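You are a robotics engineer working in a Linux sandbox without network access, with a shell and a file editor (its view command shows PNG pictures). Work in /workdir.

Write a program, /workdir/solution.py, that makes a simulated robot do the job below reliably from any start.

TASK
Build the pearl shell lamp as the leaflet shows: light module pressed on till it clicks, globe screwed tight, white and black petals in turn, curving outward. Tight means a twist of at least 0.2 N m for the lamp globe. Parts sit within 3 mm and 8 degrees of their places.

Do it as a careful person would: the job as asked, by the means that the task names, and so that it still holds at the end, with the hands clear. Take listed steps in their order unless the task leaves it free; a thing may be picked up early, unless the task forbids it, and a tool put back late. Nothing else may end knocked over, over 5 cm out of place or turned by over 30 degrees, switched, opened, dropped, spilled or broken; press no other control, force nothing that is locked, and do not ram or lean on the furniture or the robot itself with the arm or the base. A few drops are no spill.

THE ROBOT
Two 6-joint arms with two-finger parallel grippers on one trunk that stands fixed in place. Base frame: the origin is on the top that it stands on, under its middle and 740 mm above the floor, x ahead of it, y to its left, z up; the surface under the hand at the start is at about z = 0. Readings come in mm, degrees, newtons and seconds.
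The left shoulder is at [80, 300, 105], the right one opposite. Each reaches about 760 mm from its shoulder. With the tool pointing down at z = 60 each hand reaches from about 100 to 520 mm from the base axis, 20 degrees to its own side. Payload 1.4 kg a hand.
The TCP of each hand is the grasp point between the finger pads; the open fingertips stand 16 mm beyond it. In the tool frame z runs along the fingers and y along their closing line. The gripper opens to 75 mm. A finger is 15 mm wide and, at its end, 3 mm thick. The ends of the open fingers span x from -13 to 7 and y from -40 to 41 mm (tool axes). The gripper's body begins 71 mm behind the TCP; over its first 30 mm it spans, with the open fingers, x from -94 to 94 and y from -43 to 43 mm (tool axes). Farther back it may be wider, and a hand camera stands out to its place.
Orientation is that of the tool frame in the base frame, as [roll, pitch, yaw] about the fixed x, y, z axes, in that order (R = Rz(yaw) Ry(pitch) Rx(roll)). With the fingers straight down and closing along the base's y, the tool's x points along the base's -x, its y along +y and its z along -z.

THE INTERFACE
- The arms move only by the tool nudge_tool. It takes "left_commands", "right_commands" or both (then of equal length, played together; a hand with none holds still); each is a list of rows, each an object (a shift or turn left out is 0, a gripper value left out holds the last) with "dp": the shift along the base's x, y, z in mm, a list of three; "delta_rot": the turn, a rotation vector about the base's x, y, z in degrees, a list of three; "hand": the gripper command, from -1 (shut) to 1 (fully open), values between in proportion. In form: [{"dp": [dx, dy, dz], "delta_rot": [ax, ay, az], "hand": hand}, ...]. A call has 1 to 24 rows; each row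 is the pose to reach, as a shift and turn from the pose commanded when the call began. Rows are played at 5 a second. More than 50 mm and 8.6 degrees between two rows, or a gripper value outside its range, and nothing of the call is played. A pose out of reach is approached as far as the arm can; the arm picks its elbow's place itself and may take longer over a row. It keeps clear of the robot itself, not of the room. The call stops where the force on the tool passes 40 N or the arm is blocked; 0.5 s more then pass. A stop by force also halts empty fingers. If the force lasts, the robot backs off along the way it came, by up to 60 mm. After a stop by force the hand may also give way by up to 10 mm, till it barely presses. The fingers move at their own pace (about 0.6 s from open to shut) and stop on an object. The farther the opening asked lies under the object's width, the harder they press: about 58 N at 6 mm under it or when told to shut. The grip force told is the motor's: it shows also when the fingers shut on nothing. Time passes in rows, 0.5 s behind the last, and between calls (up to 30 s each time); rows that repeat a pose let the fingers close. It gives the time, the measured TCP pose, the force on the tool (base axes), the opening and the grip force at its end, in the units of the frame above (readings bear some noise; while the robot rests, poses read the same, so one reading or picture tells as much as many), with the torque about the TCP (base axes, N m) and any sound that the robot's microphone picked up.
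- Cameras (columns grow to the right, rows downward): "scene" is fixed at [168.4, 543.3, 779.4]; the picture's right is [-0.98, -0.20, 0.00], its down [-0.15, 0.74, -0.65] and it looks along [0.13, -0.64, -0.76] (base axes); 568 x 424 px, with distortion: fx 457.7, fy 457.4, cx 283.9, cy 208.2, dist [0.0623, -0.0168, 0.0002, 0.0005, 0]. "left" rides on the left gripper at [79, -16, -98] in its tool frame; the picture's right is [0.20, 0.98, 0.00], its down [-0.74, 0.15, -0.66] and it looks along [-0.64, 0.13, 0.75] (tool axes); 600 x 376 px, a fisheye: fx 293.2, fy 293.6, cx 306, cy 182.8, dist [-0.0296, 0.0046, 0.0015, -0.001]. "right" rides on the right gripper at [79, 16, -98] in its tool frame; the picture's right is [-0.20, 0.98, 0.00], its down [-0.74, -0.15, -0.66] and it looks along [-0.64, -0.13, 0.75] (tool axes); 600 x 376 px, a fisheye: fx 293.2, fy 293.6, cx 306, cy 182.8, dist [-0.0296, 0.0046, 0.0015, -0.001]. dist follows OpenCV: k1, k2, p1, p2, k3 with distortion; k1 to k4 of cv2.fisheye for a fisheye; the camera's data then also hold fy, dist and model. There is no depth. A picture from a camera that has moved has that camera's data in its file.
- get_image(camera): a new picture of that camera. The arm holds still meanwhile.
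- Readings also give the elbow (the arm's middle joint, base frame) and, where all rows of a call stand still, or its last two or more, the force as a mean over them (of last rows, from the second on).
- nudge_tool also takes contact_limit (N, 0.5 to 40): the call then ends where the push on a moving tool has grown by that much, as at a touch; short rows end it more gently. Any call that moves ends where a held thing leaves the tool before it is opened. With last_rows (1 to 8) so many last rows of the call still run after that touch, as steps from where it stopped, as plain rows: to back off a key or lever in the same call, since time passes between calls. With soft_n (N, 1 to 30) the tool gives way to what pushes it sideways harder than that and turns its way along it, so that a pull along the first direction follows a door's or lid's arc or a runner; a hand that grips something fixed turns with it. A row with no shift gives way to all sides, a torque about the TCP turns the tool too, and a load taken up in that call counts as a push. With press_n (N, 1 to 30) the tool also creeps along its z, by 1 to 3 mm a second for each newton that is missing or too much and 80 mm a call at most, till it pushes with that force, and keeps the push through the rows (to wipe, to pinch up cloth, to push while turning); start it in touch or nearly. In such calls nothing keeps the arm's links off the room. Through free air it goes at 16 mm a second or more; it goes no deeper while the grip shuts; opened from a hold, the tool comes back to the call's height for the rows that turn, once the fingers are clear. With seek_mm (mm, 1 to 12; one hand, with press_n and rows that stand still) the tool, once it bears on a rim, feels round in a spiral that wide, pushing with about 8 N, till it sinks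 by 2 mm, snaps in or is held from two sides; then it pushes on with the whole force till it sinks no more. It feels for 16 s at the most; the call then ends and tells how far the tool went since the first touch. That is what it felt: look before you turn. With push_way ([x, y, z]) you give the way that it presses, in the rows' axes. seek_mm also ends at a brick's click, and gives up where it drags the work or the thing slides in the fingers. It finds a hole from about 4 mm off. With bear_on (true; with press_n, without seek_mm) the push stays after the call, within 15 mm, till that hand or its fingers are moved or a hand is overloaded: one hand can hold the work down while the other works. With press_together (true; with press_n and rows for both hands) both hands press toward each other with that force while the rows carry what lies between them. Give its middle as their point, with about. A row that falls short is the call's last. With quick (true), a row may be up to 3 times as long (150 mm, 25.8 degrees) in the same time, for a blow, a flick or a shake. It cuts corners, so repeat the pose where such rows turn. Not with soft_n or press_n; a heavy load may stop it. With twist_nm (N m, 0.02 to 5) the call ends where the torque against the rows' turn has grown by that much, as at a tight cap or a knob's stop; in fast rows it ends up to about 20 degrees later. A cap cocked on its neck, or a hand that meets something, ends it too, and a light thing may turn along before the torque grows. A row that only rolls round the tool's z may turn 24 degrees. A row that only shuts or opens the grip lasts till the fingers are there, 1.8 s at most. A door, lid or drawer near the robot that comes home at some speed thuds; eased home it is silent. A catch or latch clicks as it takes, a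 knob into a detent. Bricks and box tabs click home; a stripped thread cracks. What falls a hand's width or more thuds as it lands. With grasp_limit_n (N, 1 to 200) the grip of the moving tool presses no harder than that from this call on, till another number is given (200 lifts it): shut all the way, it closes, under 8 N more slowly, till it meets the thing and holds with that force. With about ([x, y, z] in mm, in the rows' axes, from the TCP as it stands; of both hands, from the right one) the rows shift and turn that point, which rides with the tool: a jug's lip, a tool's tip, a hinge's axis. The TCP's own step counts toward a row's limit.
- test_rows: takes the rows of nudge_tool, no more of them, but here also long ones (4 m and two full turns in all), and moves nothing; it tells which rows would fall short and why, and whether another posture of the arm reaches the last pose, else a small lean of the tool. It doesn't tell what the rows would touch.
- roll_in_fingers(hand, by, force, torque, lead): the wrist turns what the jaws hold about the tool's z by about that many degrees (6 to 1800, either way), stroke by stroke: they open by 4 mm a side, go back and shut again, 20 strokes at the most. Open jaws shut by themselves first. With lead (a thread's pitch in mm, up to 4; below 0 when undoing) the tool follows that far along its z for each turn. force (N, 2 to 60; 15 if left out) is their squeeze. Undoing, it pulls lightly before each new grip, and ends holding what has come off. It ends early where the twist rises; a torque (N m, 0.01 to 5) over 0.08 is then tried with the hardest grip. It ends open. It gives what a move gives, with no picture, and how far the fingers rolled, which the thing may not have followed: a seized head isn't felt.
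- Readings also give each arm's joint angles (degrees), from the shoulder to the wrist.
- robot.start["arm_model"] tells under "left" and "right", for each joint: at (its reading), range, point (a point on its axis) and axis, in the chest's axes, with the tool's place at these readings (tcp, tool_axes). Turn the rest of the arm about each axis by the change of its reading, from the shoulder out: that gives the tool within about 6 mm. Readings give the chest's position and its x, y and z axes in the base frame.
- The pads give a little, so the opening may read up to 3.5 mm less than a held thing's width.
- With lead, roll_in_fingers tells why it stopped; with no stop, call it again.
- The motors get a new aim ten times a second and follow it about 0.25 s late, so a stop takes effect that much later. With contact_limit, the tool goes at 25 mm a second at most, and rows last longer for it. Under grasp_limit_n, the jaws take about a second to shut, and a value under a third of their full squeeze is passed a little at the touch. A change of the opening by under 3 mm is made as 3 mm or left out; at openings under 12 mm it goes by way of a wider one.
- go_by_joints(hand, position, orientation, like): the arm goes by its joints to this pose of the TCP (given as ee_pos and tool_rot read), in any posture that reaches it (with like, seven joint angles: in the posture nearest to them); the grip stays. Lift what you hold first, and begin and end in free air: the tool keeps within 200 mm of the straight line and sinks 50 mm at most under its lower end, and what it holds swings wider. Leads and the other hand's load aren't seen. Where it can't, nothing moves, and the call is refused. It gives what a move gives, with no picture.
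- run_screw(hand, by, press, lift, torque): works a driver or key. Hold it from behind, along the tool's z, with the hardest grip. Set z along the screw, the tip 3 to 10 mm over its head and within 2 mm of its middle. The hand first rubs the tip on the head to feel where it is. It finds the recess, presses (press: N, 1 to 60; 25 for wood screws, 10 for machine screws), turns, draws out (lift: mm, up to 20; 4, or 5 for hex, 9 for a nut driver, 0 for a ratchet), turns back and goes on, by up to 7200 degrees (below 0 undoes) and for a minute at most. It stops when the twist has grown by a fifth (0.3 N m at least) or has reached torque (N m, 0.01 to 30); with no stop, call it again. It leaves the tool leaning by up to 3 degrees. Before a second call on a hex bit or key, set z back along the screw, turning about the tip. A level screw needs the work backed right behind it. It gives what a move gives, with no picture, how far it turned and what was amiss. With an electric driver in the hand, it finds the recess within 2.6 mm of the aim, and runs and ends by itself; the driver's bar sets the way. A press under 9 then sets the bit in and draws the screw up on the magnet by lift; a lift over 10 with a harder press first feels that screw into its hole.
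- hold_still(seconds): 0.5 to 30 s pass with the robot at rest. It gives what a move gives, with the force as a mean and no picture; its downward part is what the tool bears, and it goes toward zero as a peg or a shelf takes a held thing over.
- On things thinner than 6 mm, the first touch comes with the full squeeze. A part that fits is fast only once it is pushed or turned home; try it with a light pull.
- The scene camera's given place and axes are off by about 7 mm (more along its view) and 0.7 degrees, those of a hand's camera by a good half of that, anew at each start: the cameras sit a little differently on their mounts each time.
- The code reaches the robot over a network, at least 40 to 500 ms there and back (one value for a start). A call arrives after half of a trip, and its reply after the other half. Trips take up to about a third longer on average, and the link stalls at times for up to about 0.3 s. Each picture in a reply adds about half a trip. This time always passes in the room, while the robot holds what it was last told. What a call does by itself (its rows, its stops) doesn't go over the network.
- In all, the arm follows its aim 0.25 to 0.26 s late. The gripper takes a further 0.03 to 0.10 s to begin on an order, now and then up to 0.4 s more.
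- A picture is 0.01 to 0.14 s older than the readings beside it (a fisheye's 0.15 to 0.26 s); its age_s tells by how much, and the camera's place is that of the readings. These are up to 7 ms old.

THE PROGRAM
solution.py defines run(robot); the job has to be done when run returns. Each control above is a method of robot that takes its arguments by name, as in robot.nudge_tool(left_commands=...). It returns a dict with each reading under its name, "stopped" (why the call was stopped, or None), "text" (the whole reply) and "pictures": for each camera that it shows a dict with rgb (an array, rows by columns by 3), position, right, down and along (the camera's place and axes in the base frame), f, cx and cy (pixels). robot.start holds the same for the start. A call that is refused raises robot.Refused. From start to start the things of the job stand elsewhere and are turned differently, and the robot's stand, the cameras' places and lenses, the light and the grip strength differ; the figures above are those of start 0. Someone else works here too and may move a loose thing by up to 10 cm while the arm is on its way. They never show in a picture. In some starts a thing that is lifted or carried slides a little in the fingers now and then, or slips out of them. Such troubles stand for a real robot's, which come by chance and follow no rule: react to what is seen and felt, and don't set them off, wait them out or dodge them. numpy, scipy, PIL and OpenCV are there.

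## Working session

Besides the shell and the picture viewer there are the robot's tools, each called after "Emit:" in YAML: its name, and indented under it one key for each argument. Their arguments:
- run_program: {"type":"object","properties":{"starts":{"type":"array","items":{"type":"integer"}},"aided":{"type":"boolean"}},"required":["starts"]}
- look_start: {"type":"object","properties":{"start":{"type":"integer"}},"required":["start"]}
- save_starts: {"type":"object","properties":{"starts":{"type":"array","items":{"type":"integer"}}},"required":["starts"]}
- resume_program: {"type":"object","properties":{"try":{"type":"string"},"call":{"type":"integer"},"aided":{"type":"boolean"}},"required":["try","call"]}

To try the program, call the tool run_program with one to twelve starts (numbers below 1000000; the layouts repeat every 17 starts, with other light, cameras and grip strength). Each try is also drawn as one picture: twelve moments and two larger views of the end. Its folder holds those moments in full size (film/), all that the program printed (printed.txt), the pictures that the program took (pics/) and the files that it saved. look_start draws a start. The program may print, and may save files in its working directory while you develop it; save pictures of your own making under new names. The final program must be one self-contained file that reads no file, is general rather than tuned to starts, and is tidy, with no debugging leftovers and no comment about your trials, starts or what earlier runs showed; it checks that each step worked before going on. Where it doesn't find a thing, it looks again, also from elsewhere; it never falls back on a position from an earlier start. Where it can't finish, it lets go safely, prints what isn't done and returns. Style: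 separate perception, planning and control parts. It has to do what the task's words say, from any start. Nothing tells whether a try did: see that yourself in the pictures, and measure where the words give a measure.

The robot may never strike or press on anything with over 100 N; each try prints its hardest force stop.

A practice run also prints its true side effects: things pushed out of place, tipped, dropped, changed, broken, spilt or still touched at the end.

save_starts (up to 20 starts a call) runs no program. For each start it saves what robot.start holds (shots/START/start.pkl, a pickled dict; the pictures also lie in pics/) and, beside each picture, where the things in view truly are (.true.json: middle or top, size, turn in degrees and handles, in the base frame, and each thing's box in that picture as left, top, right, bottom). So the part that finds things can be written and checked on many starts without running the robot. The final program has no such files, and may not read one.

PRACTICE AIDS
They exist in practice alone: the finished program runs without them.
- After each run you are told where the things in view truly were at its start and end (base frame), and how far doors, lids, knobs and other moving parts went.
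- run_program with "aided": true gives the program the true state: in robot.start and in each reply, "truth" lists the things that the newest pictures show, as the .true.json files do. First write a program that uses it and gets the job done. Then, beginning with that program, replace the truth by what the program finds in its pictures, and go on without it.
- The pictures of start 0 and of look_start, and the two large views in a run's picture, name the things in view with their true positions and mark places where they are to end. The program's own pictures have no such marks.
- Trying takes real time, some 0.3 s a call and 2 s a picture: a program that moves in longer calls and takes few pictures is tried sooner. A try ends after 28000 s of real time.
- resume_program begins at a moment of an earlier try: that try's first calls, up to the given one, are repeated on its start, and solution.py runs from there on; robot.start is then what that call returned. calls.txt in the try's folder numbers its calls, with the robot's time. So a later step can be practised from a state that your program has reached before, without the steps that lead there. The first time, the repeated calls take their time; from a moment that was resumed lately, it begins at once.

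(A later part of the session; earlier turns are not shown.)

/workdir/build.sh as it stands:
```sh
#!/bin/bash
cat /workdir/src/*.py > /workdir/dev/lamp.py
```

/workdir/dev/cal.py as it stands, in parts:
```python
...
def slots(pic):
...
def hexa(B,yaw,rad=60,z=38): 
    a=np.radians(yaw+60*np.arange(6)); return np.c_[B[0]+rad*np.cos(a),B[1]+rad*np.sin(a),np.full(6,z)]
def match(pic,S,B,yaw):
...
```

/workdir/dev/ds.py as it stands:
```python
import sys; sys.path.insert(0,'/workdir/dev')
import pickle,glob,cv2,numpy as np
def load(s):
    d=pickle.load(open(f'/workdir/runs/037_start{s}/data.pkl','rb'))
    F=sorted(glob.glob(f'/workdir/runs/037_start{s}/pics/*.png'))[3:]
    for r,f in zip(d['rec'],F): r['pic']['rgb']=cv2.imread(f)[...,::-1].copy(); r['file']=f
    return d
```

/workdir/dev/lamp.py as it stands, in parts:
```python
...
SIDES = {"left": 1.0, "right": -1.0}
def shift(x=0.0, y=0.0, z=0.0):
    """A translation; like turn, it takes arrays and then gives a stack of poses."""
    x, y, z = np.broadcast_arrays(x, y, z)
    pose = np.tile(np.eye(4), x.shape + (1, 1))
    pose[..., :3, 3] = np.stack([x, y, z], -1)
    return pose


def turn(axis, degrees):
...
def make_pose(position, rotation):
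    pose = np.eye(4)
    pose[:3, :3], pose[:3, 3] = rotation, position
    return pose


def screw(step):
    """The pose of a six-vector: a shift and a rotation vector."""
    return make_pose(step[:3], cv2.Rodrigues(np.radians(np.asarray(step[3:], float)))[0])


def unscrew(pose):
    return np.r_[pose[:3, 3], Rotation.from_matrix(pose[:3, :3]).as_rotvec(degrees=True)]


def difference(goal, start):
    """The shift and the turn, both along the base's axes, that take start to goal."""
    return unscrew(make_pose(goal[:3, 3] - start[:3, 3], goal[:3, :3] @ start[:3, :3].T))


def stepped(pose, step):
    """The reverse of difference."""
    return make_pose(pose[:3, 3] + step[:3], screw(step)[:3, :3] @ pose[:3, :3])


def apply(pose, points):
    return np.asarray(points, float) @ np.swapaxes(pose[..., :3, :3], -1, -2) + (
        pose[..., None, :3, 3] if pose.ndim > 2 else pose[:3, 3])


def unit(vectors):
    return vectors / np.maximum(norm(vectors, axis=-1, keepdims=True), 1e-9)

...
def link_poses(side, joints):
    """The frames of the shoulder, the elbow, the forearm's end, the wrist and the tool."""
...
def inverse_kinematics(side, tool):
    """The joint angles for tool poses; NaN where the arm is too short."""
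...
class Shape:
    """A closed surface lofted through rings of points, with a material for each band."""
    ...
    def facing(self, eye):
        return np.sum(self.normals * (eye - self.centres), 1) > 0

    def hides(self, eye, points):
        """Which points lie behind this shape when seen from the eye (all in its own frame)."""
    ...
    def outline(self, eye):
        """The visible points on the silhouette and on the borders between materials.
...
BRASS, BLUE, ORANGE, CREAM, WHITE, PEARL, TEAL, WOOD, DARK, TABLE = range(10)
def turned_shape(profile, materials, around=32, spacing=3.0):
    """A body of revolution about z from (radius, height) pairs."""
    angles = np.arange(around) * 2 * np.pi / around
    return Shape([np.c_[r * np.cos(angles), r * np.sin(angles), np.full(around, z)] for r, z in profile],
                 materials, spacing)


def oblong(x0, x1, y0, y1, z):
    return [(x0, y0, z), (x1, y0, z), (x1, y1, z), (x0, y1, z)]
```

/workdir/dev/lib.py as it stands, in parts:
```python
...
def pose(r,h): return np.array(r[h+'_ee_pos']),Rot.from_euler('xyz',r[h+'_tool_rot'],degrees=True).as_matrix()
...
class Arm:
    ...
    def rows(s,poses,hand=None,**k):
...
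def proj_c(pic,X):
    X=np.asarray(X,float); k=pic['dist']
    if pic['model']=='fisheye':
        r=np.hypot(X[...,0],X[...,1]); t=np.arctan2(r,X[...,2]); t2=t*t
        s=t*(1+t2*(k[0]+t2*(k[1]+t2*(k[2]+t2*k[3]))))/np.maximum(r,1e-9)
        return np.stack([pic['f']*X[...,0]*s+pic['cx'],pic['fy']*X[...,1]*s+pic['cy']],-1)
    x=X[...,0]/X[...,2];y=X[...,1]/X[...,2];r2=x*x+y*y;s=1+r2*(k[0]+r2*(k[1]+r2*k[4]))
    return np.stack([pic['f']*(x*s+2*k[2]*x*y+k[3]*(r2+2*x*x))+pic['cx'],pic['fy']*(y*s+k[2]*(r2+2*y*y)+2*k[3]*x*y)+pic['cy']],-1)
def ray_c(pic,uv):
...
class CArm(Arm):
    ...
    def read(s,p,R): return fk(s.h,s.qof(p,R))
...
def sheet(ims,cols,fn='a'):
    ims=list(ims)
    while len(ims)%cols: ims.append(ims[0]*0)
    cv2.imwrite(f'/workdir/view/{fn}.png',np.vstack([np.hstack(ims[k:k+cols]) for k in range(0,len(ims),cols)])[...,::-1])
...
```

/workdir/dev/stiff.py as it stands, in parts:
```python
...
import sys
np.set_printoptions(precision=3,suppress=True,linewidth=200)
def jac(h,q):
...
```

```bash
cd /workdir/dev; python -c "
from ds import *
d=load(102)
print([r['tag'] for r in d['rec']])
for t in d['things']: print(t)
print(d['rec'][25]['truth'][0]); print({k:v for k,v in d['rec'][25]['pic'].items() if k!='rgb'})
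"
```

```text
['survey', 'survey', 'survey', 'survey', 'survey', 'survey', 'survey', 'survey', 'survey', 'survey', 'survey', 'survey', 'survey', 'survey', 'survey', 'survey', 'survey', 'survey', 'survey', 'survey', 'base', 'base', 'base', 'base', 'base', 'lamp battery', 'lamp battery', 'white shell petal', 'white shell petal', 'base', 'base', 'base', 'base', 'base', 'white shell petal', 'white shell petal', 'white shell petal', 'white shell petal', 'black shell petal', 'black shell petal', 'black shell petal', 'black shell petal', 'black shell petal', 'black shell petal', 'light module', 'light module', 'lamp globe', 'lamp globe']
{'name': 'lamp base', 'centre': [367.0, -104.0, 31.0], 'size': [172.0, 172.0, 62.0], 'yaw': 72.0, 'tilt': 0, 'foot_top_z': [0.0, 62.0]}
{'name': 'lamp battery', 'centre': [443.0, 154.0, 20.0], 'size': [28.0, 28.0, 40.0], 'yaw': 60.0, 'tilt': 0, 'foot_top_z': [0.0, 40.0]}
{'name': 'white shell petal', 'centre': [363.0, 251.0, 10.0], 'size': [42.0, 31.0, 98.0], 'yaw': -106.0, 'tilt': 108, 'foot_top_z': [-20.0, 39.0]}
{'name': 'white shell petal', 'centre': [109.0, -126.0, 10.0], 'size': [42.0, 31.0, 98.0], 'yaw': -64.0, 'tilt': 108, 'foot_top_z': [-20.0, 39.0]}
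{'name': 'white shell petal', 'centre': [218.0, -172.0, 10.0], 'size': [42.0, 31.0, 98.0], 'yaw': 132.0, 'tilt': 108, 'foot_top_z': [-20.0, 39.0]}
{'name': 'black shell petal', 'centre': [319.0, -391.0, 10.0], 'size': [42.0, 31.0, 98.0], 'yaw': -175.0, 'tilt': 108, 'foot_top_z': [-20.0, 39.0]}
{'name': 'black shell petal', 'centre': [340.0, -273.0, 16.0], 'size': [42.0, 31.0, 98.0], 'yaw': 16.0, 'tilt': 91, 'foot_top_z': [-4.0, 35.0]}
{'name': 'black shell petal', 'centre': [311.0, -527.0, 2.0], 'size': [42.0, 31.0, 98.0], 'yaw': -172.0, 'tilt': 75, 'foot_top_z': [-25.0, 30.0]}
{'name': 'light module', 'centre': [174.0, -485.0, 12.0], 'size': [37.0, 37.0, 24.0], 'yaw': 45.0, 'tilt': 0, 'foot_top_z': [0.0, 24.0]}
{'name': 'lamp globe', 'centre': [180.0, -343.0, 29.0], 'size': [58.0, 58.0, 78.0], 'yaw': 123.0, 'tilt': 90, 'foot_top_z': [0.0, 58.0]}
{'name': 'leaflet', 'centre': [657.0, -65.0, 133.0], 'size': [420.0, 193.0, 265.0], 'yaw': -95.0, 'tilt': 0, 'foot_top_z': [0.0, 265.0]}
{'name': 'polished half shell', 'centre': [670.0, -550.0, 6.0], 'size': [124.0, 124.0, 12.0], 'yaw': -90.0, 'tilt': 0, 'foot_top_z': [0.0, 13.0]}
{'name': 'polished half shell', 'centre': [610.0, -700.0, 6.0], 'size': [108.0, 108.0, 12.0], 'yaw': -20.0, 'tilt': 0, 'foot_top_z': [0.0, 13.0]}
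{'name': 'lamp base', 'centre': [367.0, -104.0, 31.0], 'size': [172.0, 172.0, 62.0], 'yaw': 72.0, 'tilt': 0, 'foot_top_z': [0.0, 62.0]}
{'position': array([471.5, 247.5, 213.1]), 'right': array([ 0.8363, -0.5304,  0.1388]), 'down': array([-0.4654, -0.553 ,  0.6911]), 'along': array([-0.2898, -0.6425, -0.7093]), 'f': 293.2, 'cx': 306.0, 'cy': 182.8, 'fy': 293.6, 'dist': array([-0.0296,  0.0046,  0.0015, -0.001 ]), 'model': 'fisheye', 'age_s': 0.182}
```

```bash
cd /workdir/dev; cat > truecal.py <<'E'
# calibration of each data set start against the true base pose (slots only), for labelling pixels
from ds import *; import lib, cal; from lamp import *
np.set_printoptions(precision=2,suppress=True,linewidth=200)
def campose(p): return make_pose(*lib.campose(p))
def model(x,side,q,M): return shift(*x[6:9])@link_poses(side,q+x[:6])[-1]@M@screw(x[9:15])
SG=np.r_[[2.5]*5,4,[8]*3,[3]*3,[.5]*3]
out={}
for s in range(102,114):
    d=load(s); t=[t for t in d['things'] if t['name']=='lamp base'][0]; B=np.array(t['centre']); H=cal.hexa(B,t['yaw'],z=40); out[s]={}
    for h,side in SIDES.items():
        R=[r for r in d['rec'] if r['h']==h]; M=d['mount'][h]
        for r in R: r['qr']=inverse_kinematics(side,campose(r['pic'])@inv(M)); r['S']=cal.slots(r['pic'])
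        x=np.zeros(15)
        for it in range(3):
            obs=[]
            for r in R:
                if it==0:
                    m=cal.match(r['pic'],r['S'],B,t['yaw']) if r['tag']=='base' else []
                else:
                    U=lib.proj_c(r['pic'],apply(inv(model(x,side,r['qr'],M)),H)); m=[]
                    if len(r['S']):
                        D=norm(U[:,None]-r['S'][None,:,:2],axis=2); m=[(k,r['S'][D[k].argmin(),:2]) for k in range(6) if D[k].min()<(14,6)[it-1]]
                if len(m)>=(4 if it==0 else 2): obs.append((r,[k for k,_ in m],np.array([u for _,u in m])))
            f=lambda x:np.concatenate([(lib.proj_c(r['pic'],apply(inv(model(x,side,r['qr'],M)),H[k]))-u).ravel() for r,k,u in obs]+[.5*x/SG])
            o=least_squares(f,x,loss='soft_l1'); x=o.x
        print(s,h,len(obs),np.median(abs(o.fun[:-15])).round(2),x.round(1))
        for r in R: out[s][r['file']]=model(x,side,r['qr'],M)
pickle.dump(out,open('truecams.pkl','wb'))
E
cd /workdir; ./build.sh; cd dev; time python truecal.py
```

```text
102 left 6 0.31 [ 0.8  0.3  0.4  3.   1.8  4.1 14.6  1.4 -1.2  2.1 -5.7 -1.7 -0.9 -0.1 -0.3]
102 right 17 0.56 [-0.5  0.8 -0.1  0.7 -2.8  0.3  4.6 -7.   1.4  4.6 -1.4 -8.2 -0.8  0.5  0.1]
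103 left 13 0.46 [-0.9  0.6  0.4 -1.4 -0.1 -6.8 -5.  -9.2  4.1  0.3 -0.3 -2.9 -0.7 -0.1 -0. ]
103 right 14 0.44 [ 0.8  0.9 -0.2 -0.1  1.6 -4.4  2.5 -0.   2.4 -7.6 -0.7  4.6 -0.1  0.3  0.7]
104 left 10 0.35 [ 0.3  0.8  0.6 -2.2  0.8  1.4 -4.4  2.9  3.   0.4  0.2 -8.2 -0.7 -0.  -0.1]
104 right 15 0.5 [ 0.6 -0.2  0.4  2.5  0.8 -1.6 14.   0.8 -5.5 -1.3  4.8 -4.7 -0.1  0.1  0.2]
105 left 12 0.42 [ 0.  -0.   0.6  2.9 -0.9 -0.1 15.2  1.8 -2.5  3.5 -1.5 -2.1 -0.6 -0.2 -0.4]
105 right 14 0.35 [-0.3  0.4  0.   0.6 -0.1  1.4  1.4 -0.1  1.  -5.7  0.4  0.4 -0.7 -0.   0.4]
106 left 12 0.49 [ 0.3  0.1  0.7 -1.3 -1.  -2.3  0.8  1.7  0.8 -1.7 -5.  -9.6 -0.8 -0.1  0.1]
106 right 10 0.45 [-0.7  0.8  0.2 -0.5 -3.2  4.8 -0.2 -6.4  1.5  0.8 -4.5  1.6 -0.9  0.5  0.5]
107 left 14 0.53 [-0.5  0.8  0.3  3.2 -1.   3.8 14.7  4.   2.5  2.7 -3.7 -2.5 -1.3  0.3  0. ]
107 right 13 0.79 [ 0.2  1.  -0.2  4.4 -0.4 -6.8 20.3  1.8 -1.9  1.9 -1.8  6.  -0.5  0.4  0.1]
108 left 13 0.5 [ 0.8  0.7 -0.3  0.8  1.3 -1.8  4.4  0.4  1.2  2.9  0.7  4.3 -0.6 -0.2 -0.3]
108 right 10 0.3 [ 0.5  0.8 -0.2 -1.8  1.6  1.8 -7.  -1.2  6.  -4.6  2.2 -5.5 -1.   0.3  0.7]
109 left 9 0.35 [ 0.2  0.6  0.1  1.2 -0.3 -0.6  8.2  2.2 -0.6 -0.8 -1.3  5.4 -0.6 -0.1  0. ]
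109 right 10 0.53 [ 0.5  1.   0.5 -2.4  0.6 -1.8 -6.3  1.2  5.5  4.3  1.4  0.1 -0.5  0.3 -0. ]
110 left 15 0.48 [-0.1  0.6 -0.6 -0.6  0.3 -0.  -5.6 -2.5  0.7 -0.5  1.  -5.1 -0.7  0.   0.1]
110 right 7 0.33 [ 0.3  0.8  0.7  0.6  0.  -3.   7.4 -2.9  7.3  1.5 -0.3  2.  -0.1  0.4  0.2]
111 left 14 0.37 [  0.2   0.7  -0.1  -4.9  -0.9   3.9 -17.6   6.7   4.6   4.4  -4.    2.7  -0.7   0.2  -0.2]
111 right 13 0.49 [ 0.6  0.9  0.4  2.3  1.5  2.  10.5 -1.3  2.4  2.8  1.2  5.6 -0.7  0.3  0.1]
112 left 7 0.4 [ 0.2  1.5 -0.  -0.3  0.8  1.7 -0.3  2.4  3.7 -1.1 -0.8 -0.7 -0.5  0.5  0.5]
112 right 15 0.5 [-0.2  0.2  0.1  2.2  0.6 -2.5  8.2  4.1  0.6  0.7  2.  -2.  -0.6  0.  -0.1]
113 left 19 0.34 [-0.4  0.2  1.2  0.5  0.6 -0.8  5.2 -2.3  0.4 -0.1  4.7 -2.4  0.   0.4  0.3]
113 right 10 0.44 [ 0.5  0.4  1.1 -4.2  1.2  0.1 -8.8 -0.7  5.7  7.8 -6.2 -7.7 -0.2  0.3 -0.2]
real	0m35.196s
user	0m28.480s
sys	0m1.019s
```

```bash
cd /workdir; python - <<'E'
s=open('src/10_geometry.py').read()
a=s.index('def screw(step):'); b=s.index('def apply(')
s=s[:a]+'''def screw(step):
    """The motion of a six-vector (a shift and a rotation vector), or a stack of them."""
    step = np.asarray(step, float)
    half = Rotation.from_rotvec(step[..., 3:] / 2, degrees=True).as_matrix()
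    return make_pose((half @ step[..., :3, None])[..., 0], half @ half)


def unscrew(pose):
    rotation = Rotation.from_matrix(pose[..., :3, :3]).as_rotvec(degrees=True)
    back = Rotation.from_rotvec(-rotation / 2, degrees=True).as_matrix()
    return np.concatenate([(back @ pose[..., :3, 3:])[..., 0], rotation], -1)


def difference(goal, start):
    """The shift and the turn, both along the base's axes, that take start to goal."""
    rotation = goal[..., :3, :3] @ np.swapaxes(start[..., :3, :3], -1, -2)
    return np.concatenate([goal[..., :3, 3] - start[..., :3, 3],
                           Rotation.from_matrix(rotation).as_rotvec(degrees=True)], -1)


def stepped(pose, step):
    """The reverse of difference."""
    return make_pose(pose[:3, 3] + step[..., :3], screw(step)[..., :3, :3] @ pose[:3, :3])


'''+s[b:]
s=s.replace('''    pose = np.eye(4)
    pose[:3, :3], pose[:3, 3] = rotation, position
    return pose''','''    pose = shift(*np.moveaxis(np.asarray(position, float), -1, 0))
    pose[..., :3, :3] = rotation
    return pose''')
open('src/10_geometry.py','w').write(s)
E
cat >> src/15_shapes.py <<'E'

PETAL_SECTIONS = np.array([  # height above the tab's end, half width, offset toward the hollow side
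    [14.4, 8.1, 0.2], [20.8, 10.7, 0.4], [27.1, 13.2, 0.9], [33.4, 15.6, 1.6], [39.7, 17.6, 2.6],
    [46.0, 19.1, 3.9], [52.4, 20.0, 5.5], [58.7, 20.6, 7.4], [65.0, 20.7, 9.8], [71.3, 20.2, 12.5],
    [77.6, 18.6, 15.6], [84.0, 15.9, 19.1], [90.3, 11.8, 23.1], [93.6, 8.9, 25.5], [96.2, 5.8, 27.3],
    [98.7, 1.5, 29.2]])
FINGER_SECTIONS = np.array([  # tool z; x of back and front; y of inner back, inner front, outer front, outer back
    [-65.0, -98.0, 6.5, 3.0, -1.0, 27.0, 14.0], [-40.0, -58.0, 6.2, 3.4, -0.8, 19.3, 10.0],
    [-10.7, -29.0, 5.7, 0.9, 1.1, 7.7, 6.0], [4.7, -17.3, 5.8, 0.6, -0.2, 5.1, 4.0],
    [16.0, -5.4, 5.7, 0.3, 0.3, 3.0, 3.0]])


def petal_shape(material):
    """z runs from the end of the brass tab to the tip, y points to the hollow side."""
    tab = [oblong(-7.5, 7.5, -2, 2, z) for z in (0, 14)]
    blade = [oblong(-half, half, y - 1.5, y + 1.5, z) for z, half, y in PETAL_SECTIONS]
    return Shape(tab + blade, [BRASS] * 2 + [material] * (len(blade) + 1))


def finger_shapes(gap):
    rings = np.array([[(back, a, z), (front, b, z), (front, c, z), (back, d, z)]
                      for z, back, front, a, b, c, d in FINGER_SECTIONS]) + [0, gap / 2, 0]
    return [Shape(r, [DARK] * 6) for r in (rings, rings[:, ::-1] * [1, -1, 1])]


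BASE_TOP, SOCKET_TOP, SLOT_RING, TAB_DEPTH = 40.0, 62.0, 60.0, 14.0
SHAPES = {
    "base": turned_shape([(86, 0), (86, 13), (80, 13), (80, 40), (27, 40), (27, 45), (20.5, 45), (20.5, 62)],
                         [DARK] * 3 + [ORANGE] * 2 + [BRASS] * 4, around=48, spacing=6.0),
    "battery": turned_shape([(14, 0), (14, 38)], [BLUE] * 3),
    "module": turned_shape([(18.5, 0), (18.5, 24)], [WHITE] * 3),
    "globe": turned_shape([(24, 0), (24, 14), (26, 18), (29, 26), (29, 56), (26, 64), (19, 72), (10, 76.5), (1, 78)],
                          [BRASS] * 2 + [CREAM] * 8),
    "white petal": petal_shape(PEARL),
    "black petal": petal_shape(TEAL),
    "rack": Shape([oblong(-100, 100, -20, 20, z) for z in (0, 18)], [WOOD] * 3, spacing=5.0),
}
E
./build.sh; cd dev; cat >> ds.py <<'E'
from lamp import *
NAME={'lamp base':'base','lamp battery':'battery','light module':'module','lamp globe':'globe','white shell petal':'white petal','black shell petal':'black petal'}
def truepose(t,sign=1):
    n=NAME[t['name']]; c=shift(*t['centre'])@turn('z',t['yaw'])
    if 'petal' in n: return c@turn('x',sign*t['tilt'])@shift(0,-13.5,-49)
    if n=='globe': return c@turn('y',t['tilt'])@shift(z=-39)
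    return c@shift(z=-{'base':31,'battery':20,'module':12}[n])
E
cat > t2.py <<'E'
from ds import *; import lib
TC=pickle.load(open('truecams.pkl','rb')); rows=[]
for s in range(102,114,2):
    d=load(s); 
    for n in ['lamp base','lamp battery','light module','lamp globe','white shell petal','black shell petal']:
        c=[r for r in d['rec'] if r['tag']==n or (r['tag']=='base' and n=='lamp base')]
        if not c: rows.append(np.zeros((260,260,3),np.uint8)); continue
        r=c[-1]; cam=TC[s][r['file']]; S=SHAPES[NAME[n]]
        T=min([truepose(t) for t in r['truth'] if t['name']==n],key=lambda T:norm(apply(inv(cam)@T,S.middle)-[0,-40,190]))
        eye=(inv(T)@cam)[:3,3]; P=S.outline(eye)[0]; U=lib.proj_c(r['pic'],apply(inv(cam)@T,P)); c=(U.min(0)+U.max(0))/2; w=np.ptp(U,axis=0).max()*1.25; k=260/w
        im=cv2.warpAffine(r['pic']['rgb'],np.array([[k,0,130-k*c[0]],[0,k,130-k*c[1]]]),(260,260),flags=cv2.INTER_CUBIC)
        for u in (U-c)*k+130: cv2.circle(im,tuple(np.round(u).astype(int)),0,(255,0,0),-1)
        rows.append(im[::-1,::-1])
lib.sheet(rows,6)
E
rm -f ../view/a.png; python t2.py
```

```text
(no output)
```

View /workdir/view/a.png

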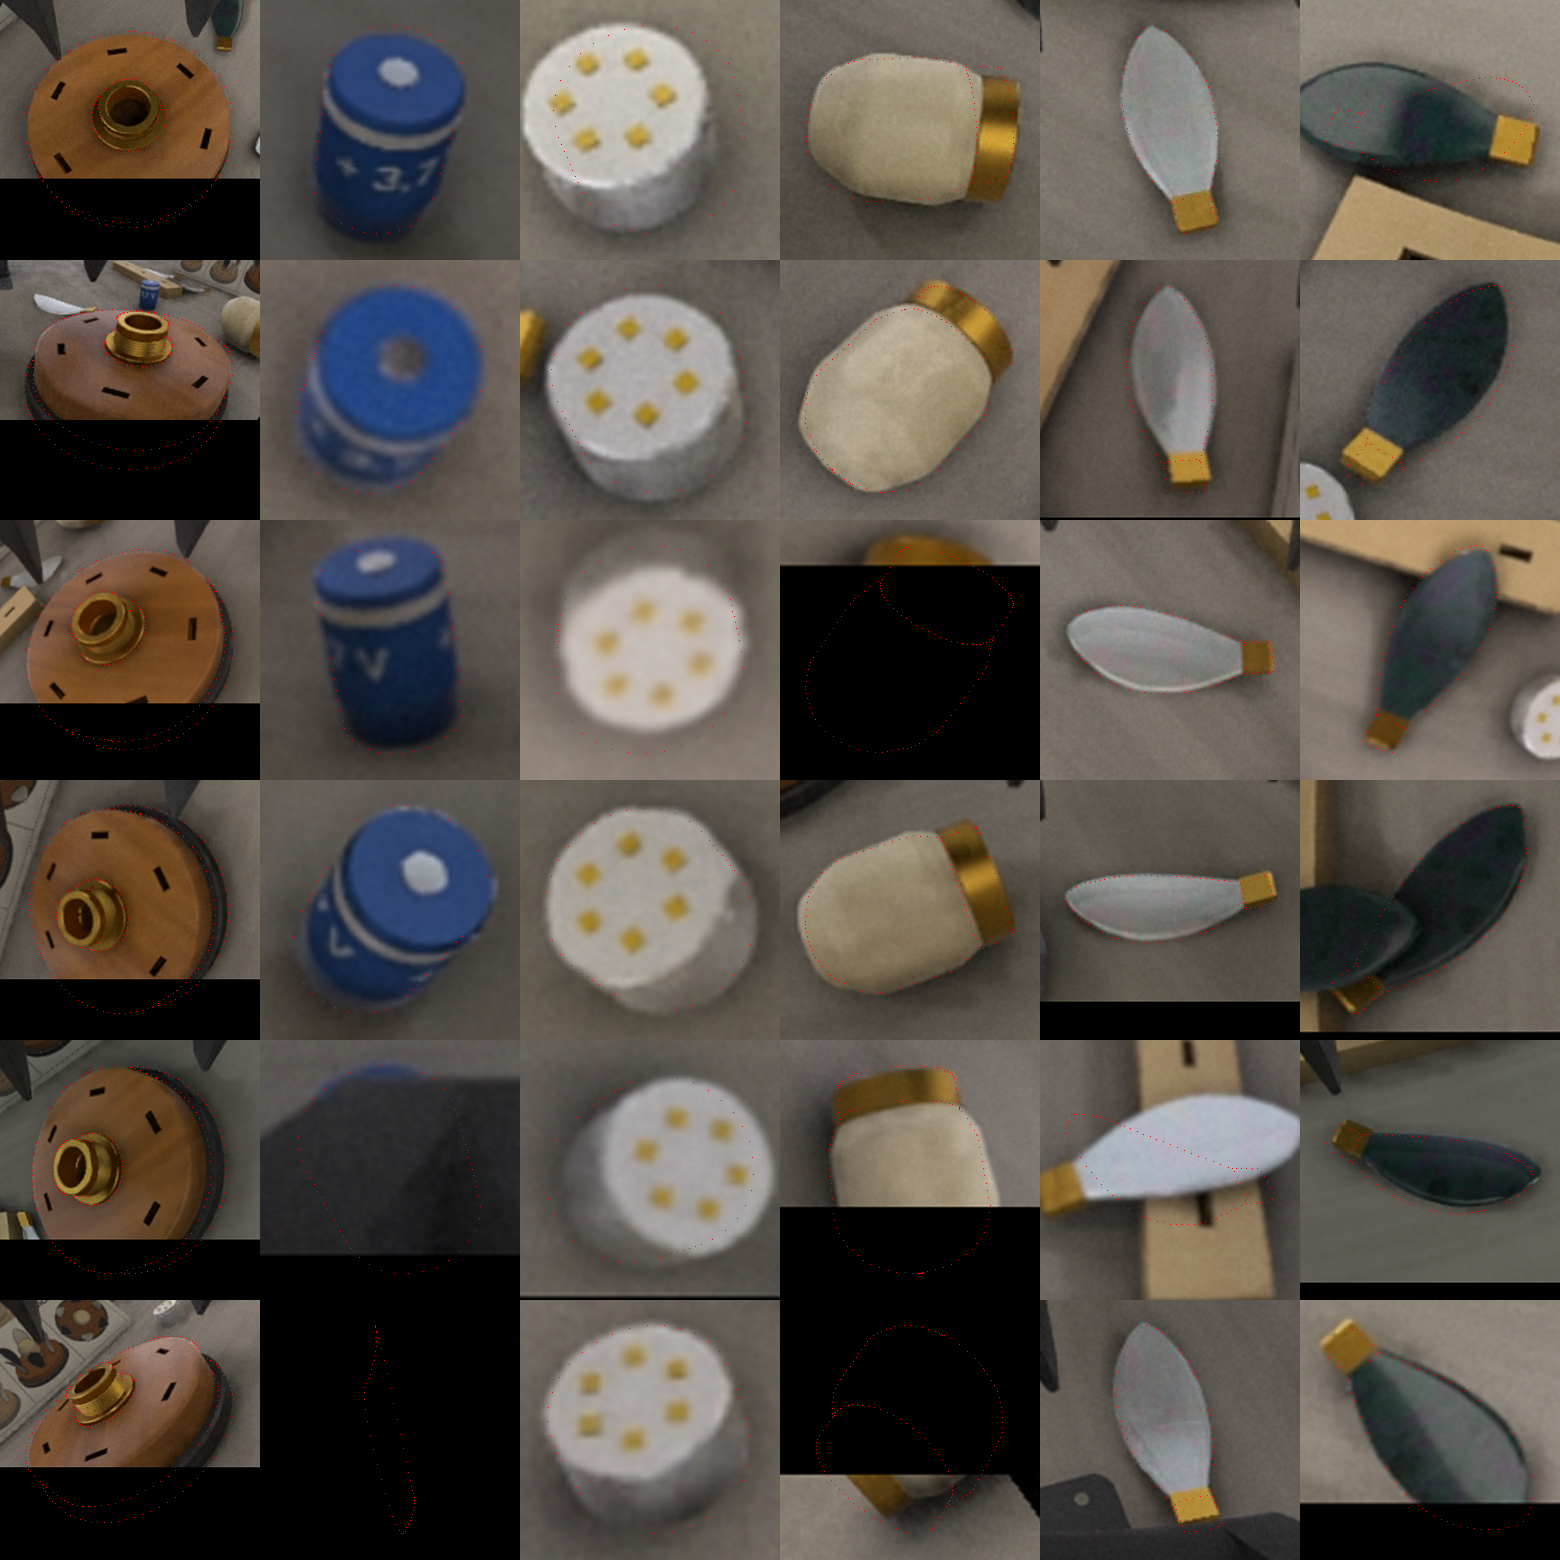

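```bash
cd /workdir/dev; cat > harvest.py <<'E'
from ds import *; import lib
np.set_printoptions(precision=2,suppress=True,linewidth=220)
TC=pickle.load(open('truecams.pkl','rb')); S={m:[] for m in range(10)}; rng=np.random.default_rng(0)
def feat(rgb): 
    l=np.log(rgb.astype(np.float32)+8); return np.stack([l.mean(-1),l[...,0]-l[...,1],l[...,2]-l[...,1]],-1)
def dense(sh):
    q=sh.quads; A=norm(np.cross(q[:,2]-q[:,0],q[:,3]-q[:,1]),axis=1); i=rng.choice(len(q),1500,p=A/A.sum()); u,v=rng.random((2,1500,1))
    return q[i,0]*(1-u)*(1-v)+q[i,1]*u*(1-v)+q[i,2]*u*v+q[i,3]*(1-u)*v,i
DN={k:dense(s) for k,s in SHAPES.items()}
for s in range(102,114):
    d=load(s); tl=[]
    for r in d['rec']:
        cam=TC[s][r['file']]; p=r['pic']; F=feat(cv2.GaussianBlur(p['rgb'],(0,0),.8)); free=np.ones((376,600),np.uint8); free[135:]=0
        uv=np.stack(np.meshgrid(np.arange(600),np.arange(376)),-1); ray=lib.ray_c(p,uv); free[ray[...,2]<.56]=0; D=ray@cam[:3,:3].T; P=cam[:3,3]-D*(cam[2,3]/np.minimum(D[...,2:],-1e-3))
        tb=(free>0)&(P[...,0]>60)&(P[...,0]<470)&(abs(P[...,1])<560)
        if tb.sum()<8000: continue
        ref=np.median(F[tb],0); tl.append(np.r_[ref,np.median(F[350:370,250:350,0])]); F-=ref
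        things=[(NAME[t['name']],truepose(t),t) for t in r['truth'] if t['name'] in NAME]; masks=[]
        for n,T,t in things:
            U=lib.proj_c(p,apply(inv(cam)@T,SHAPES[n].points)); m=np.zeros((376,600),np.uint8)
            if apply(inv(cam)@T,SHAPES[n].middle)[2]>30: cv2.fillConvexPoly(m,cv2.convexHull(U.astype(np.int32)),1)
            masks.append(m)
        allm=cv2.dilate(np.max(masks+[free*0],0),np.ones((7,7),np.uint8)); X=F[tb&(allm==0)]; S[TABLE].append(X[rng.integers(len(X),size=300)]); S[DARK].append(F[300:370,200:400].reshape(-1,3)[::200])
        for k,(n,T,t) in enumerate(things):
            if 'petal' in n and (t['tilt']!=108 or t['centre'][2]!=10): continue
            sh=SHAPES[n]; eye=(inv(T)@cam)[:3,3]; P,i=DN[n]; ok=sh.facing(eye)[i]; P,i=P[ok][:400],i[ok][:400]; ok=~sh.hides(eye,P); P,i=P[ok],i[ok]
            if norm(eye)>480: continue
            U=lib.proj_c(p,apply(inv(cam)@T,P)); O=lib.proj_c(p,apply(inv(cam)@T,sh.outline(eye)[0])); ok=norm(U[:,None]-O,axis=2).min(1)>3.5
            if n=='module': ok&=P[:,2]>23.9
            u=np.round(U).astype(int); ok&=(u[:,0]>=0)&(u[:,0]<600)&(u[:,1]>=0)&(u[:,1]<135); u,i=u[ok],i[ok]
            oth=np.max([m for j,m in enumerate(masks) if j!=k]+[free*0],0); ok=(free[u[:,1],u[:,0]]>0)&(oth[u[:,1],u[:,0]]==0); u,i=u[ok],i[ok]
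            for m in set(sh.materials[i]): w=sh.materials[i]==m; S[m].append(F[u[w,1],u[w,0]])
    tl=np.array(tl); print(s,tl.mean(0),tl.std(0))
S={m:np.concatenate(v) for m,v in S.items() if v}; pickle.dump(S,open('samples.pkl','wb')); print({m:len(v) for m,v in S.items()})
ims=[]
for a,b,ra,rb in ((1,2,(-.9,.9),(-1.3,.9)),(2,0,(-1.3,.9),(-1.8,1.2))):
  for m in S:
    H=np.histogram2d(S[m][:,b],S[m][:,a],bins=170,range=(rb,ra))[0]; H0=np.histogram2d(S[TABLE][:,b],S[TABLE][:,a],bins=170,range=(rb,ra))[0]; f=lambda H:np.log1p(H)/np.log1p(H.max())*255
    im=np.dstack([f(H),f(H),f(H0)]).astype(np.uint8)[::-1].copy(); cv2.putText(im,str(m),(3,14),0,.5,(255,255,255)); im[0]=im[:,0]=90; ims.append(im)
lib.sheet(ims,len(S))
E
rm -f ../view/a.png; time python harvest.py
```

```text
102 [ 4.62  0.07 -0.09  3.52] [0.12 0.05 0.06 0.21]
103 [ 4.76  0.06 -0.13  3.76] [0.14 0.04 0.05 0.18]
104 [ 4.64  0.1  -0.1   3.64] [0.13 0.06 0.07 0.23]
105 [ 4.67  0.08 -0.11  3.77] [0.11 0.07 0.08 0.17]
106 [ 4.66  0.08 -0.09  3.51] [0.16 0.02 0.03 0.25]
107 [ 4.66  0.07 -0.12  3.56] [0.12 0.04 0.03 0.19]
108 [ 4.66  0.07 -0.1   3.56] [0.12 0.02 0.03 0.23]
109 [ 4.6   0.06 -0.12  3.44] [0.14 0.04 0.03 0.32]
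110 [ 4.6   0.03 -0.06  3.6 ] [0.12 0.08 0.05 0.18]
111 [ 4.58  0.1  -0.1   3.26] [0.13 0.04 0.05 0.2 ]
112 [ 4.66  0.08 -0.09  3.62] [0.13 0.03 0.04 0.21]
113 [ 4.57  0.08 -0.1   3.64] [0.15 0.09 0.07 0.18]
{0: 13405, 1: 17418, 2: 35745, 3: 14115, 4: 13528, 5: 59736, 6: 49978, 8: 41387, 9: 169200}
real	0m36.548s
user	0m35.261s
sys	0m0.763s
```

View /workdir/view/a.png

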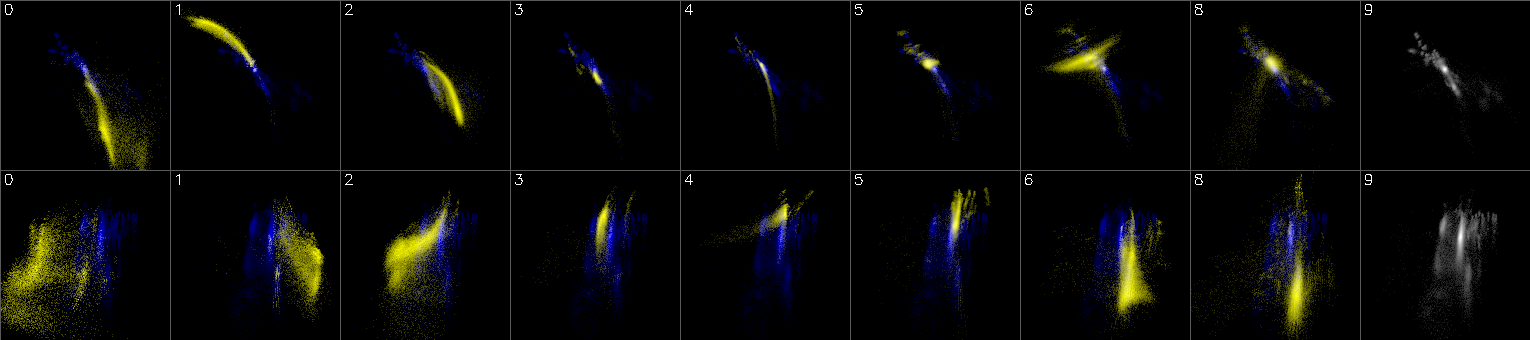

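```bash
cd /workdir/dev; python - <<'E'
s=open('harvest.py').read()
s=s.replace("if tb.sum()<8000: continue\n        ref=np.median(F[tb],0); tl.append(np.r_[ref,np.median(F[350:370,250:350,0])]); F-=ref",
"""g=tb&(norm(F[...,1:]-[.07,-.1],axis=-1)<.17)&(F[...,0]>4)
        if g.sum()<8000: continue
        ref=np.median(F[g],0); g&=norm((F-ref)*[.2,1,1],axis=-1)<.07; ref=np.median(F[g],0); tl.append(np.r_[ref,r['h']=='left']); F-=ref""")
s=s.replace("tl=np.array(tl); print(s,tl.mean(0),tl.std(0))","tl=np.array(tl); print(s,*[f(tl[tl[:,3]==k,:3],0).round(3) for k in (0,1) for f in (np.mean,np.std)])")
s=s.replace("((1,2,(-.9,.9),(-1.3,.9)),(2,0,(-1.3,.9),(-1.8,1.2)))","((1,2,(-.9,.9),(-1.3,.9)),(2,0,(-1.3,.9),(-1.8,1.2)),(1,2,(-.25,.25),(-.25,.25)),(2,0,(-.25,.25),(-1.8,1.2)))")
s=s.replace("precision=2","precision=3")
open('harvest.py','w').write(s)
E
rm -f ../view/a.png; time python harvest.py
```

```text
102 [ 4.699  0.06  -0.092] [0.098 0.002 0.009] [ 4.622  0.051 -0.063] [0.089 0.027 0.023]
103 [ 4.788  0.062 -0.129] [0.094 0.004 0.006] [ 4.82   0.044 -0.099] [0.087 0.003 0.005]
104 [ 4.736  0.063 -0.071] [0.08  0.002 0.007] [ 4.623  0.096 -0.087] [0.086 0.002 0.007]
105 [ 4.769  0.077 -0.094] [0.074 0.002 0.007] [ 4.679  0.041 -0.078] [0.081 0.002 0.007]
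106 [ 4.773  0.084 -0.085] [0.132 0.003 0.009] [ 4.596  0.07  -0.074] [0.081 0.002 0.011]
107 [ 4.645  0.028 -0.09 ] [0.095 0.003 0.006] [ 4.744  0.105 -0.134] [0.1   0.003 0.006]
108 [ 4.693  0.065 -0.1  ] [0.098 0.003 0.007] [ 4.691  0.055 -0.083] [0.102 0.005 0.006]
109 [ 4.714  0.088 -0.12 ] [0.098 0.004 0.007] [ 4.538  0.015 -0.109] [0.088 0.004 0.005]
110 [ 4.616  0.012 -0.08 ] [0.108 0.002 0.008] [ 4.652  0.056 -0.052] [0.08  0.002 0.007]
111 [ 4.652  0.088 -0.085] [0.087 0.002 0.01 ] [ 4.622  0.08  -0.082] [0.074 0.002 0.006]
112 [ 4.679  0.068 -0.075] [0.113 0.002 0.007] [ 4.715  0.083 -0.07 ] [0.086 0.044 0.034]
113 [ 4.706  0.066 -0.084] [0.085 0.001 0.006] [ 4.58   0.106 -0.101] [0.127 0.001 0.006]
{0: 13405, 1: 17418, 2: 35745, 3: 14109, 4: 13362, 5: 59520, 6: 49768, 8: 40827, 9: 166800}
real	0m43.474s
user	0m42.596s
sys	0m0.806s
```

View /workdir/view/a.png

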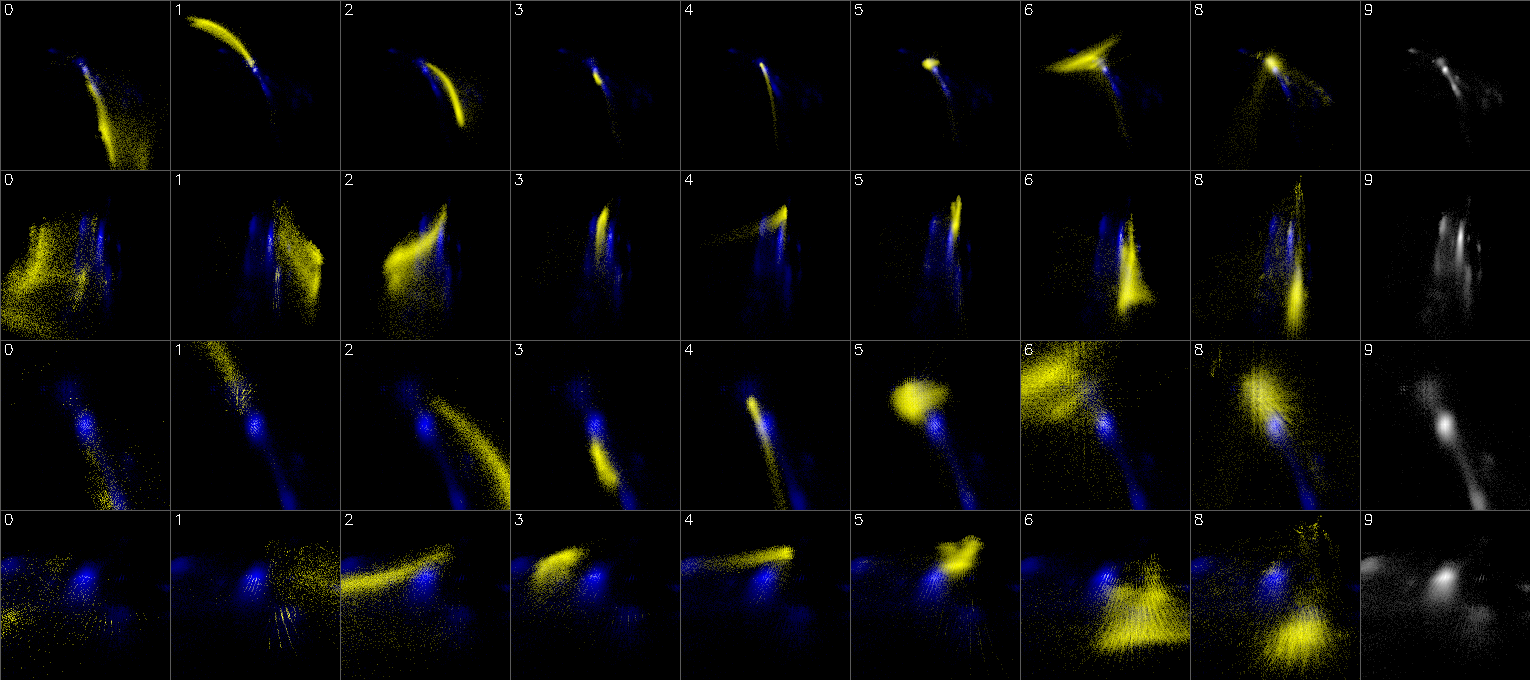

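```bash
cd /workdir/dev; cat > gmm.py <<'E'
import pickle,numpy as np
from lamp import *
S=pickle.load(open('samples.pkl','rb')); rng=np.random.default_rng(0)
T=S[TABLE]; S[WOOD]=T[(T[:,2]<-.15)&(T[:,2]>-.45)&(abs(T[:,1]+.44*T[:,2])<.035)&(T[:,0]>-.6)]; S[TABLE]=T[(norm(T[:,1:],axis=1)<.05)&(T[:,0]<.35)]
X=S[BRASS]; S[BRASS]=X[X[:,2]<-.35]; X=S[BLUE]; S[BLUE]=X[X[:,2]>.2]; X=S[WHITE]; S[WHITE]=X[(X[:,2]>0)&(X[:,0]>.25)]; X=S[ORANGE]; S[ORANGE]=X[(X[:,1]>.06)&(X[:,1]+.5*X[:,2]>.03)&(X[:,0]>-.8)]
X=S[PEARL]; S[PEARL]=X[X[:,2]-X[:,1]>.06]; X=S[TEAL]; S[TEAL]=X[(X[:,1]<-.05)&(X[:,0]<.1)]; X=S[DARK]; S[DARK]=X[(X[:,0]<-.35)&(norm(X[:,1:]-[-.04,.08],axis=1)<.12)]; X=S[CREAM]; S[CREAM]=X[(X[:,2]<-.03)&(X[:,2]>-.25)]
K={BRASS:3,BLUE:3,ORANGE:4,CREAM:2,WHITE:1,PEARL:2,TEAL:4,WOOD:3,DARK:2,TABLE:3}; names='BRASS BLUE ORANGE CREAM WHITE PEARL TEAL WOOD DARK TABLE'.split()
for m in range(10):
    X=S[m][rng.integers(len(S[m]),size=8000)]; X=X+rng.normal(size=X.shape)*[.1,.005,.007]; best=None
    for t in range(4):
        mu=X[rng.integers(len(X),size=K[m])]; sd=np.tile(X.std(0),(K[m],1)); w=np.ones(K[m])/K[m]
        for i in range(60):
            p=w*np.exp(-.5*(((X[:,None]-mu)/sd)**2).sum(2))/sd.prod(1); z=p.sum(1,keepdims=True)+1e-2; r=p/z; n=r.sum(0); w=n/n.sum(); mu=r.T@X/n[:,None]; sd=np.sqrt(r.T@X**2/n[:,None]-mu**2)
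        if best is None or np.log(z).sum()>best[0]: best=(np.log(z).sum(),mu,sd,w)
    for mu,sd,w in sorted(zip(*best[1:]),key=lambda a:-a[0][0]): print('    (%s, %.2f, %.3f, %.3f, %.2f, %.3f, %.3f),'%(names[m],*mu,*sd),round(w,2))
E
python gmm.py
```

```text
    (BRASS, -0.31, 0.195, -0.704, 0.31, 0.031, 0.138), 0.44
    (BRASS, -0.73, 0.273, -0.945, 0.19, 0.038, 0.138), 0.33
    (BRASS, -1.35, 0.519, -1.020, 0.24, 0.108, 0.229), 0.22
    (BLUE, -0.23, -0.177, 0.309, 0.30, 0.051, 0.060), 0.24
    (BLUE, -0.51, -0.343, 0.476, 0.32, 0.058, 0.049), 0.32
    (BLUE, -0.57, -0.519, 0.589, 0.28, 0.066, 0.035), 0.44
    (ORANGE, 0.13, 0.151, -0.048, 0.17, 0.041, 0.048), 0.11
    (ORANGE, -0.10, 0.245, -0.187, 0.15, 0.023, 0.048), 0.18
    (ORANGE, -0.28, 0.305, -0.353, 0.18, 0.020, 0.065), 0.28
    (ORANGE, -0.43, 0.356, -0.546, 0.18, 0.020, 0.067), 0.43
    (CREAM, 0.34, 0.009, -0.090, 0.13, 0.010, 0.023), 0.56
    (CREAM, 0.10, 0.037, -0.138, 0.20, 0.015, 0.027), 0.44
    (WHITE, 0.42, -0.032, 0.047, 0.12, 0.011, 0.022), 1.0
    (PEARL, 0.53, -0.074, 0.103, 0.12, 0.020, 0.014), 0.2
    (PEARL, 0.27, -0.060, 0.066, 0.15, 0.028, 0.022), 0.8
    (TEAL, -0.42, -0.135, 0.116, 0.22, 0.041, 0.053), 0.39
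    (TEAL, -0.88, -0.240, 0.110, 0.18, 0.046, 0.037), 0.31
    (TEAL, -0.95, -0.136, 0.203, 0.15, 0.044, 0.037), 0.08
    (TEAL, -1.05, -0.357, 0.048, 0.15, 0.079, 0.038), 0.21
    (WOOD, 0.19, 0.099, -0.231, 0.13, 0.011, 0.019), 0.67
    (WOOD, 0.07, 0.082, -0.189, 0.30, 0.011, 0.021), 0.16
    (WOOD, -0.39, 0.126, -0.281, 0.17, 0.015, 0.035), 0.17
    (DARK, -0.92, -0.044, 0.093, 0.21, 0.024, 0.032), 0.54
    (DARK, -1.16, -0.011, 0.052, 0.22, 0.030, 0.037), 0.46
    (TABLE, 0.07, -0.001, 0.005, 0.10, 0.008, 0.012), 0.29
    (TABLE, -0.03, 0.000, -0.002, 0.11, 0.009, 0.013), 0.6
    (TABLE, -0.19, 0.005, -0.008, 0.22, 0.015, 0.021), 0.11
```

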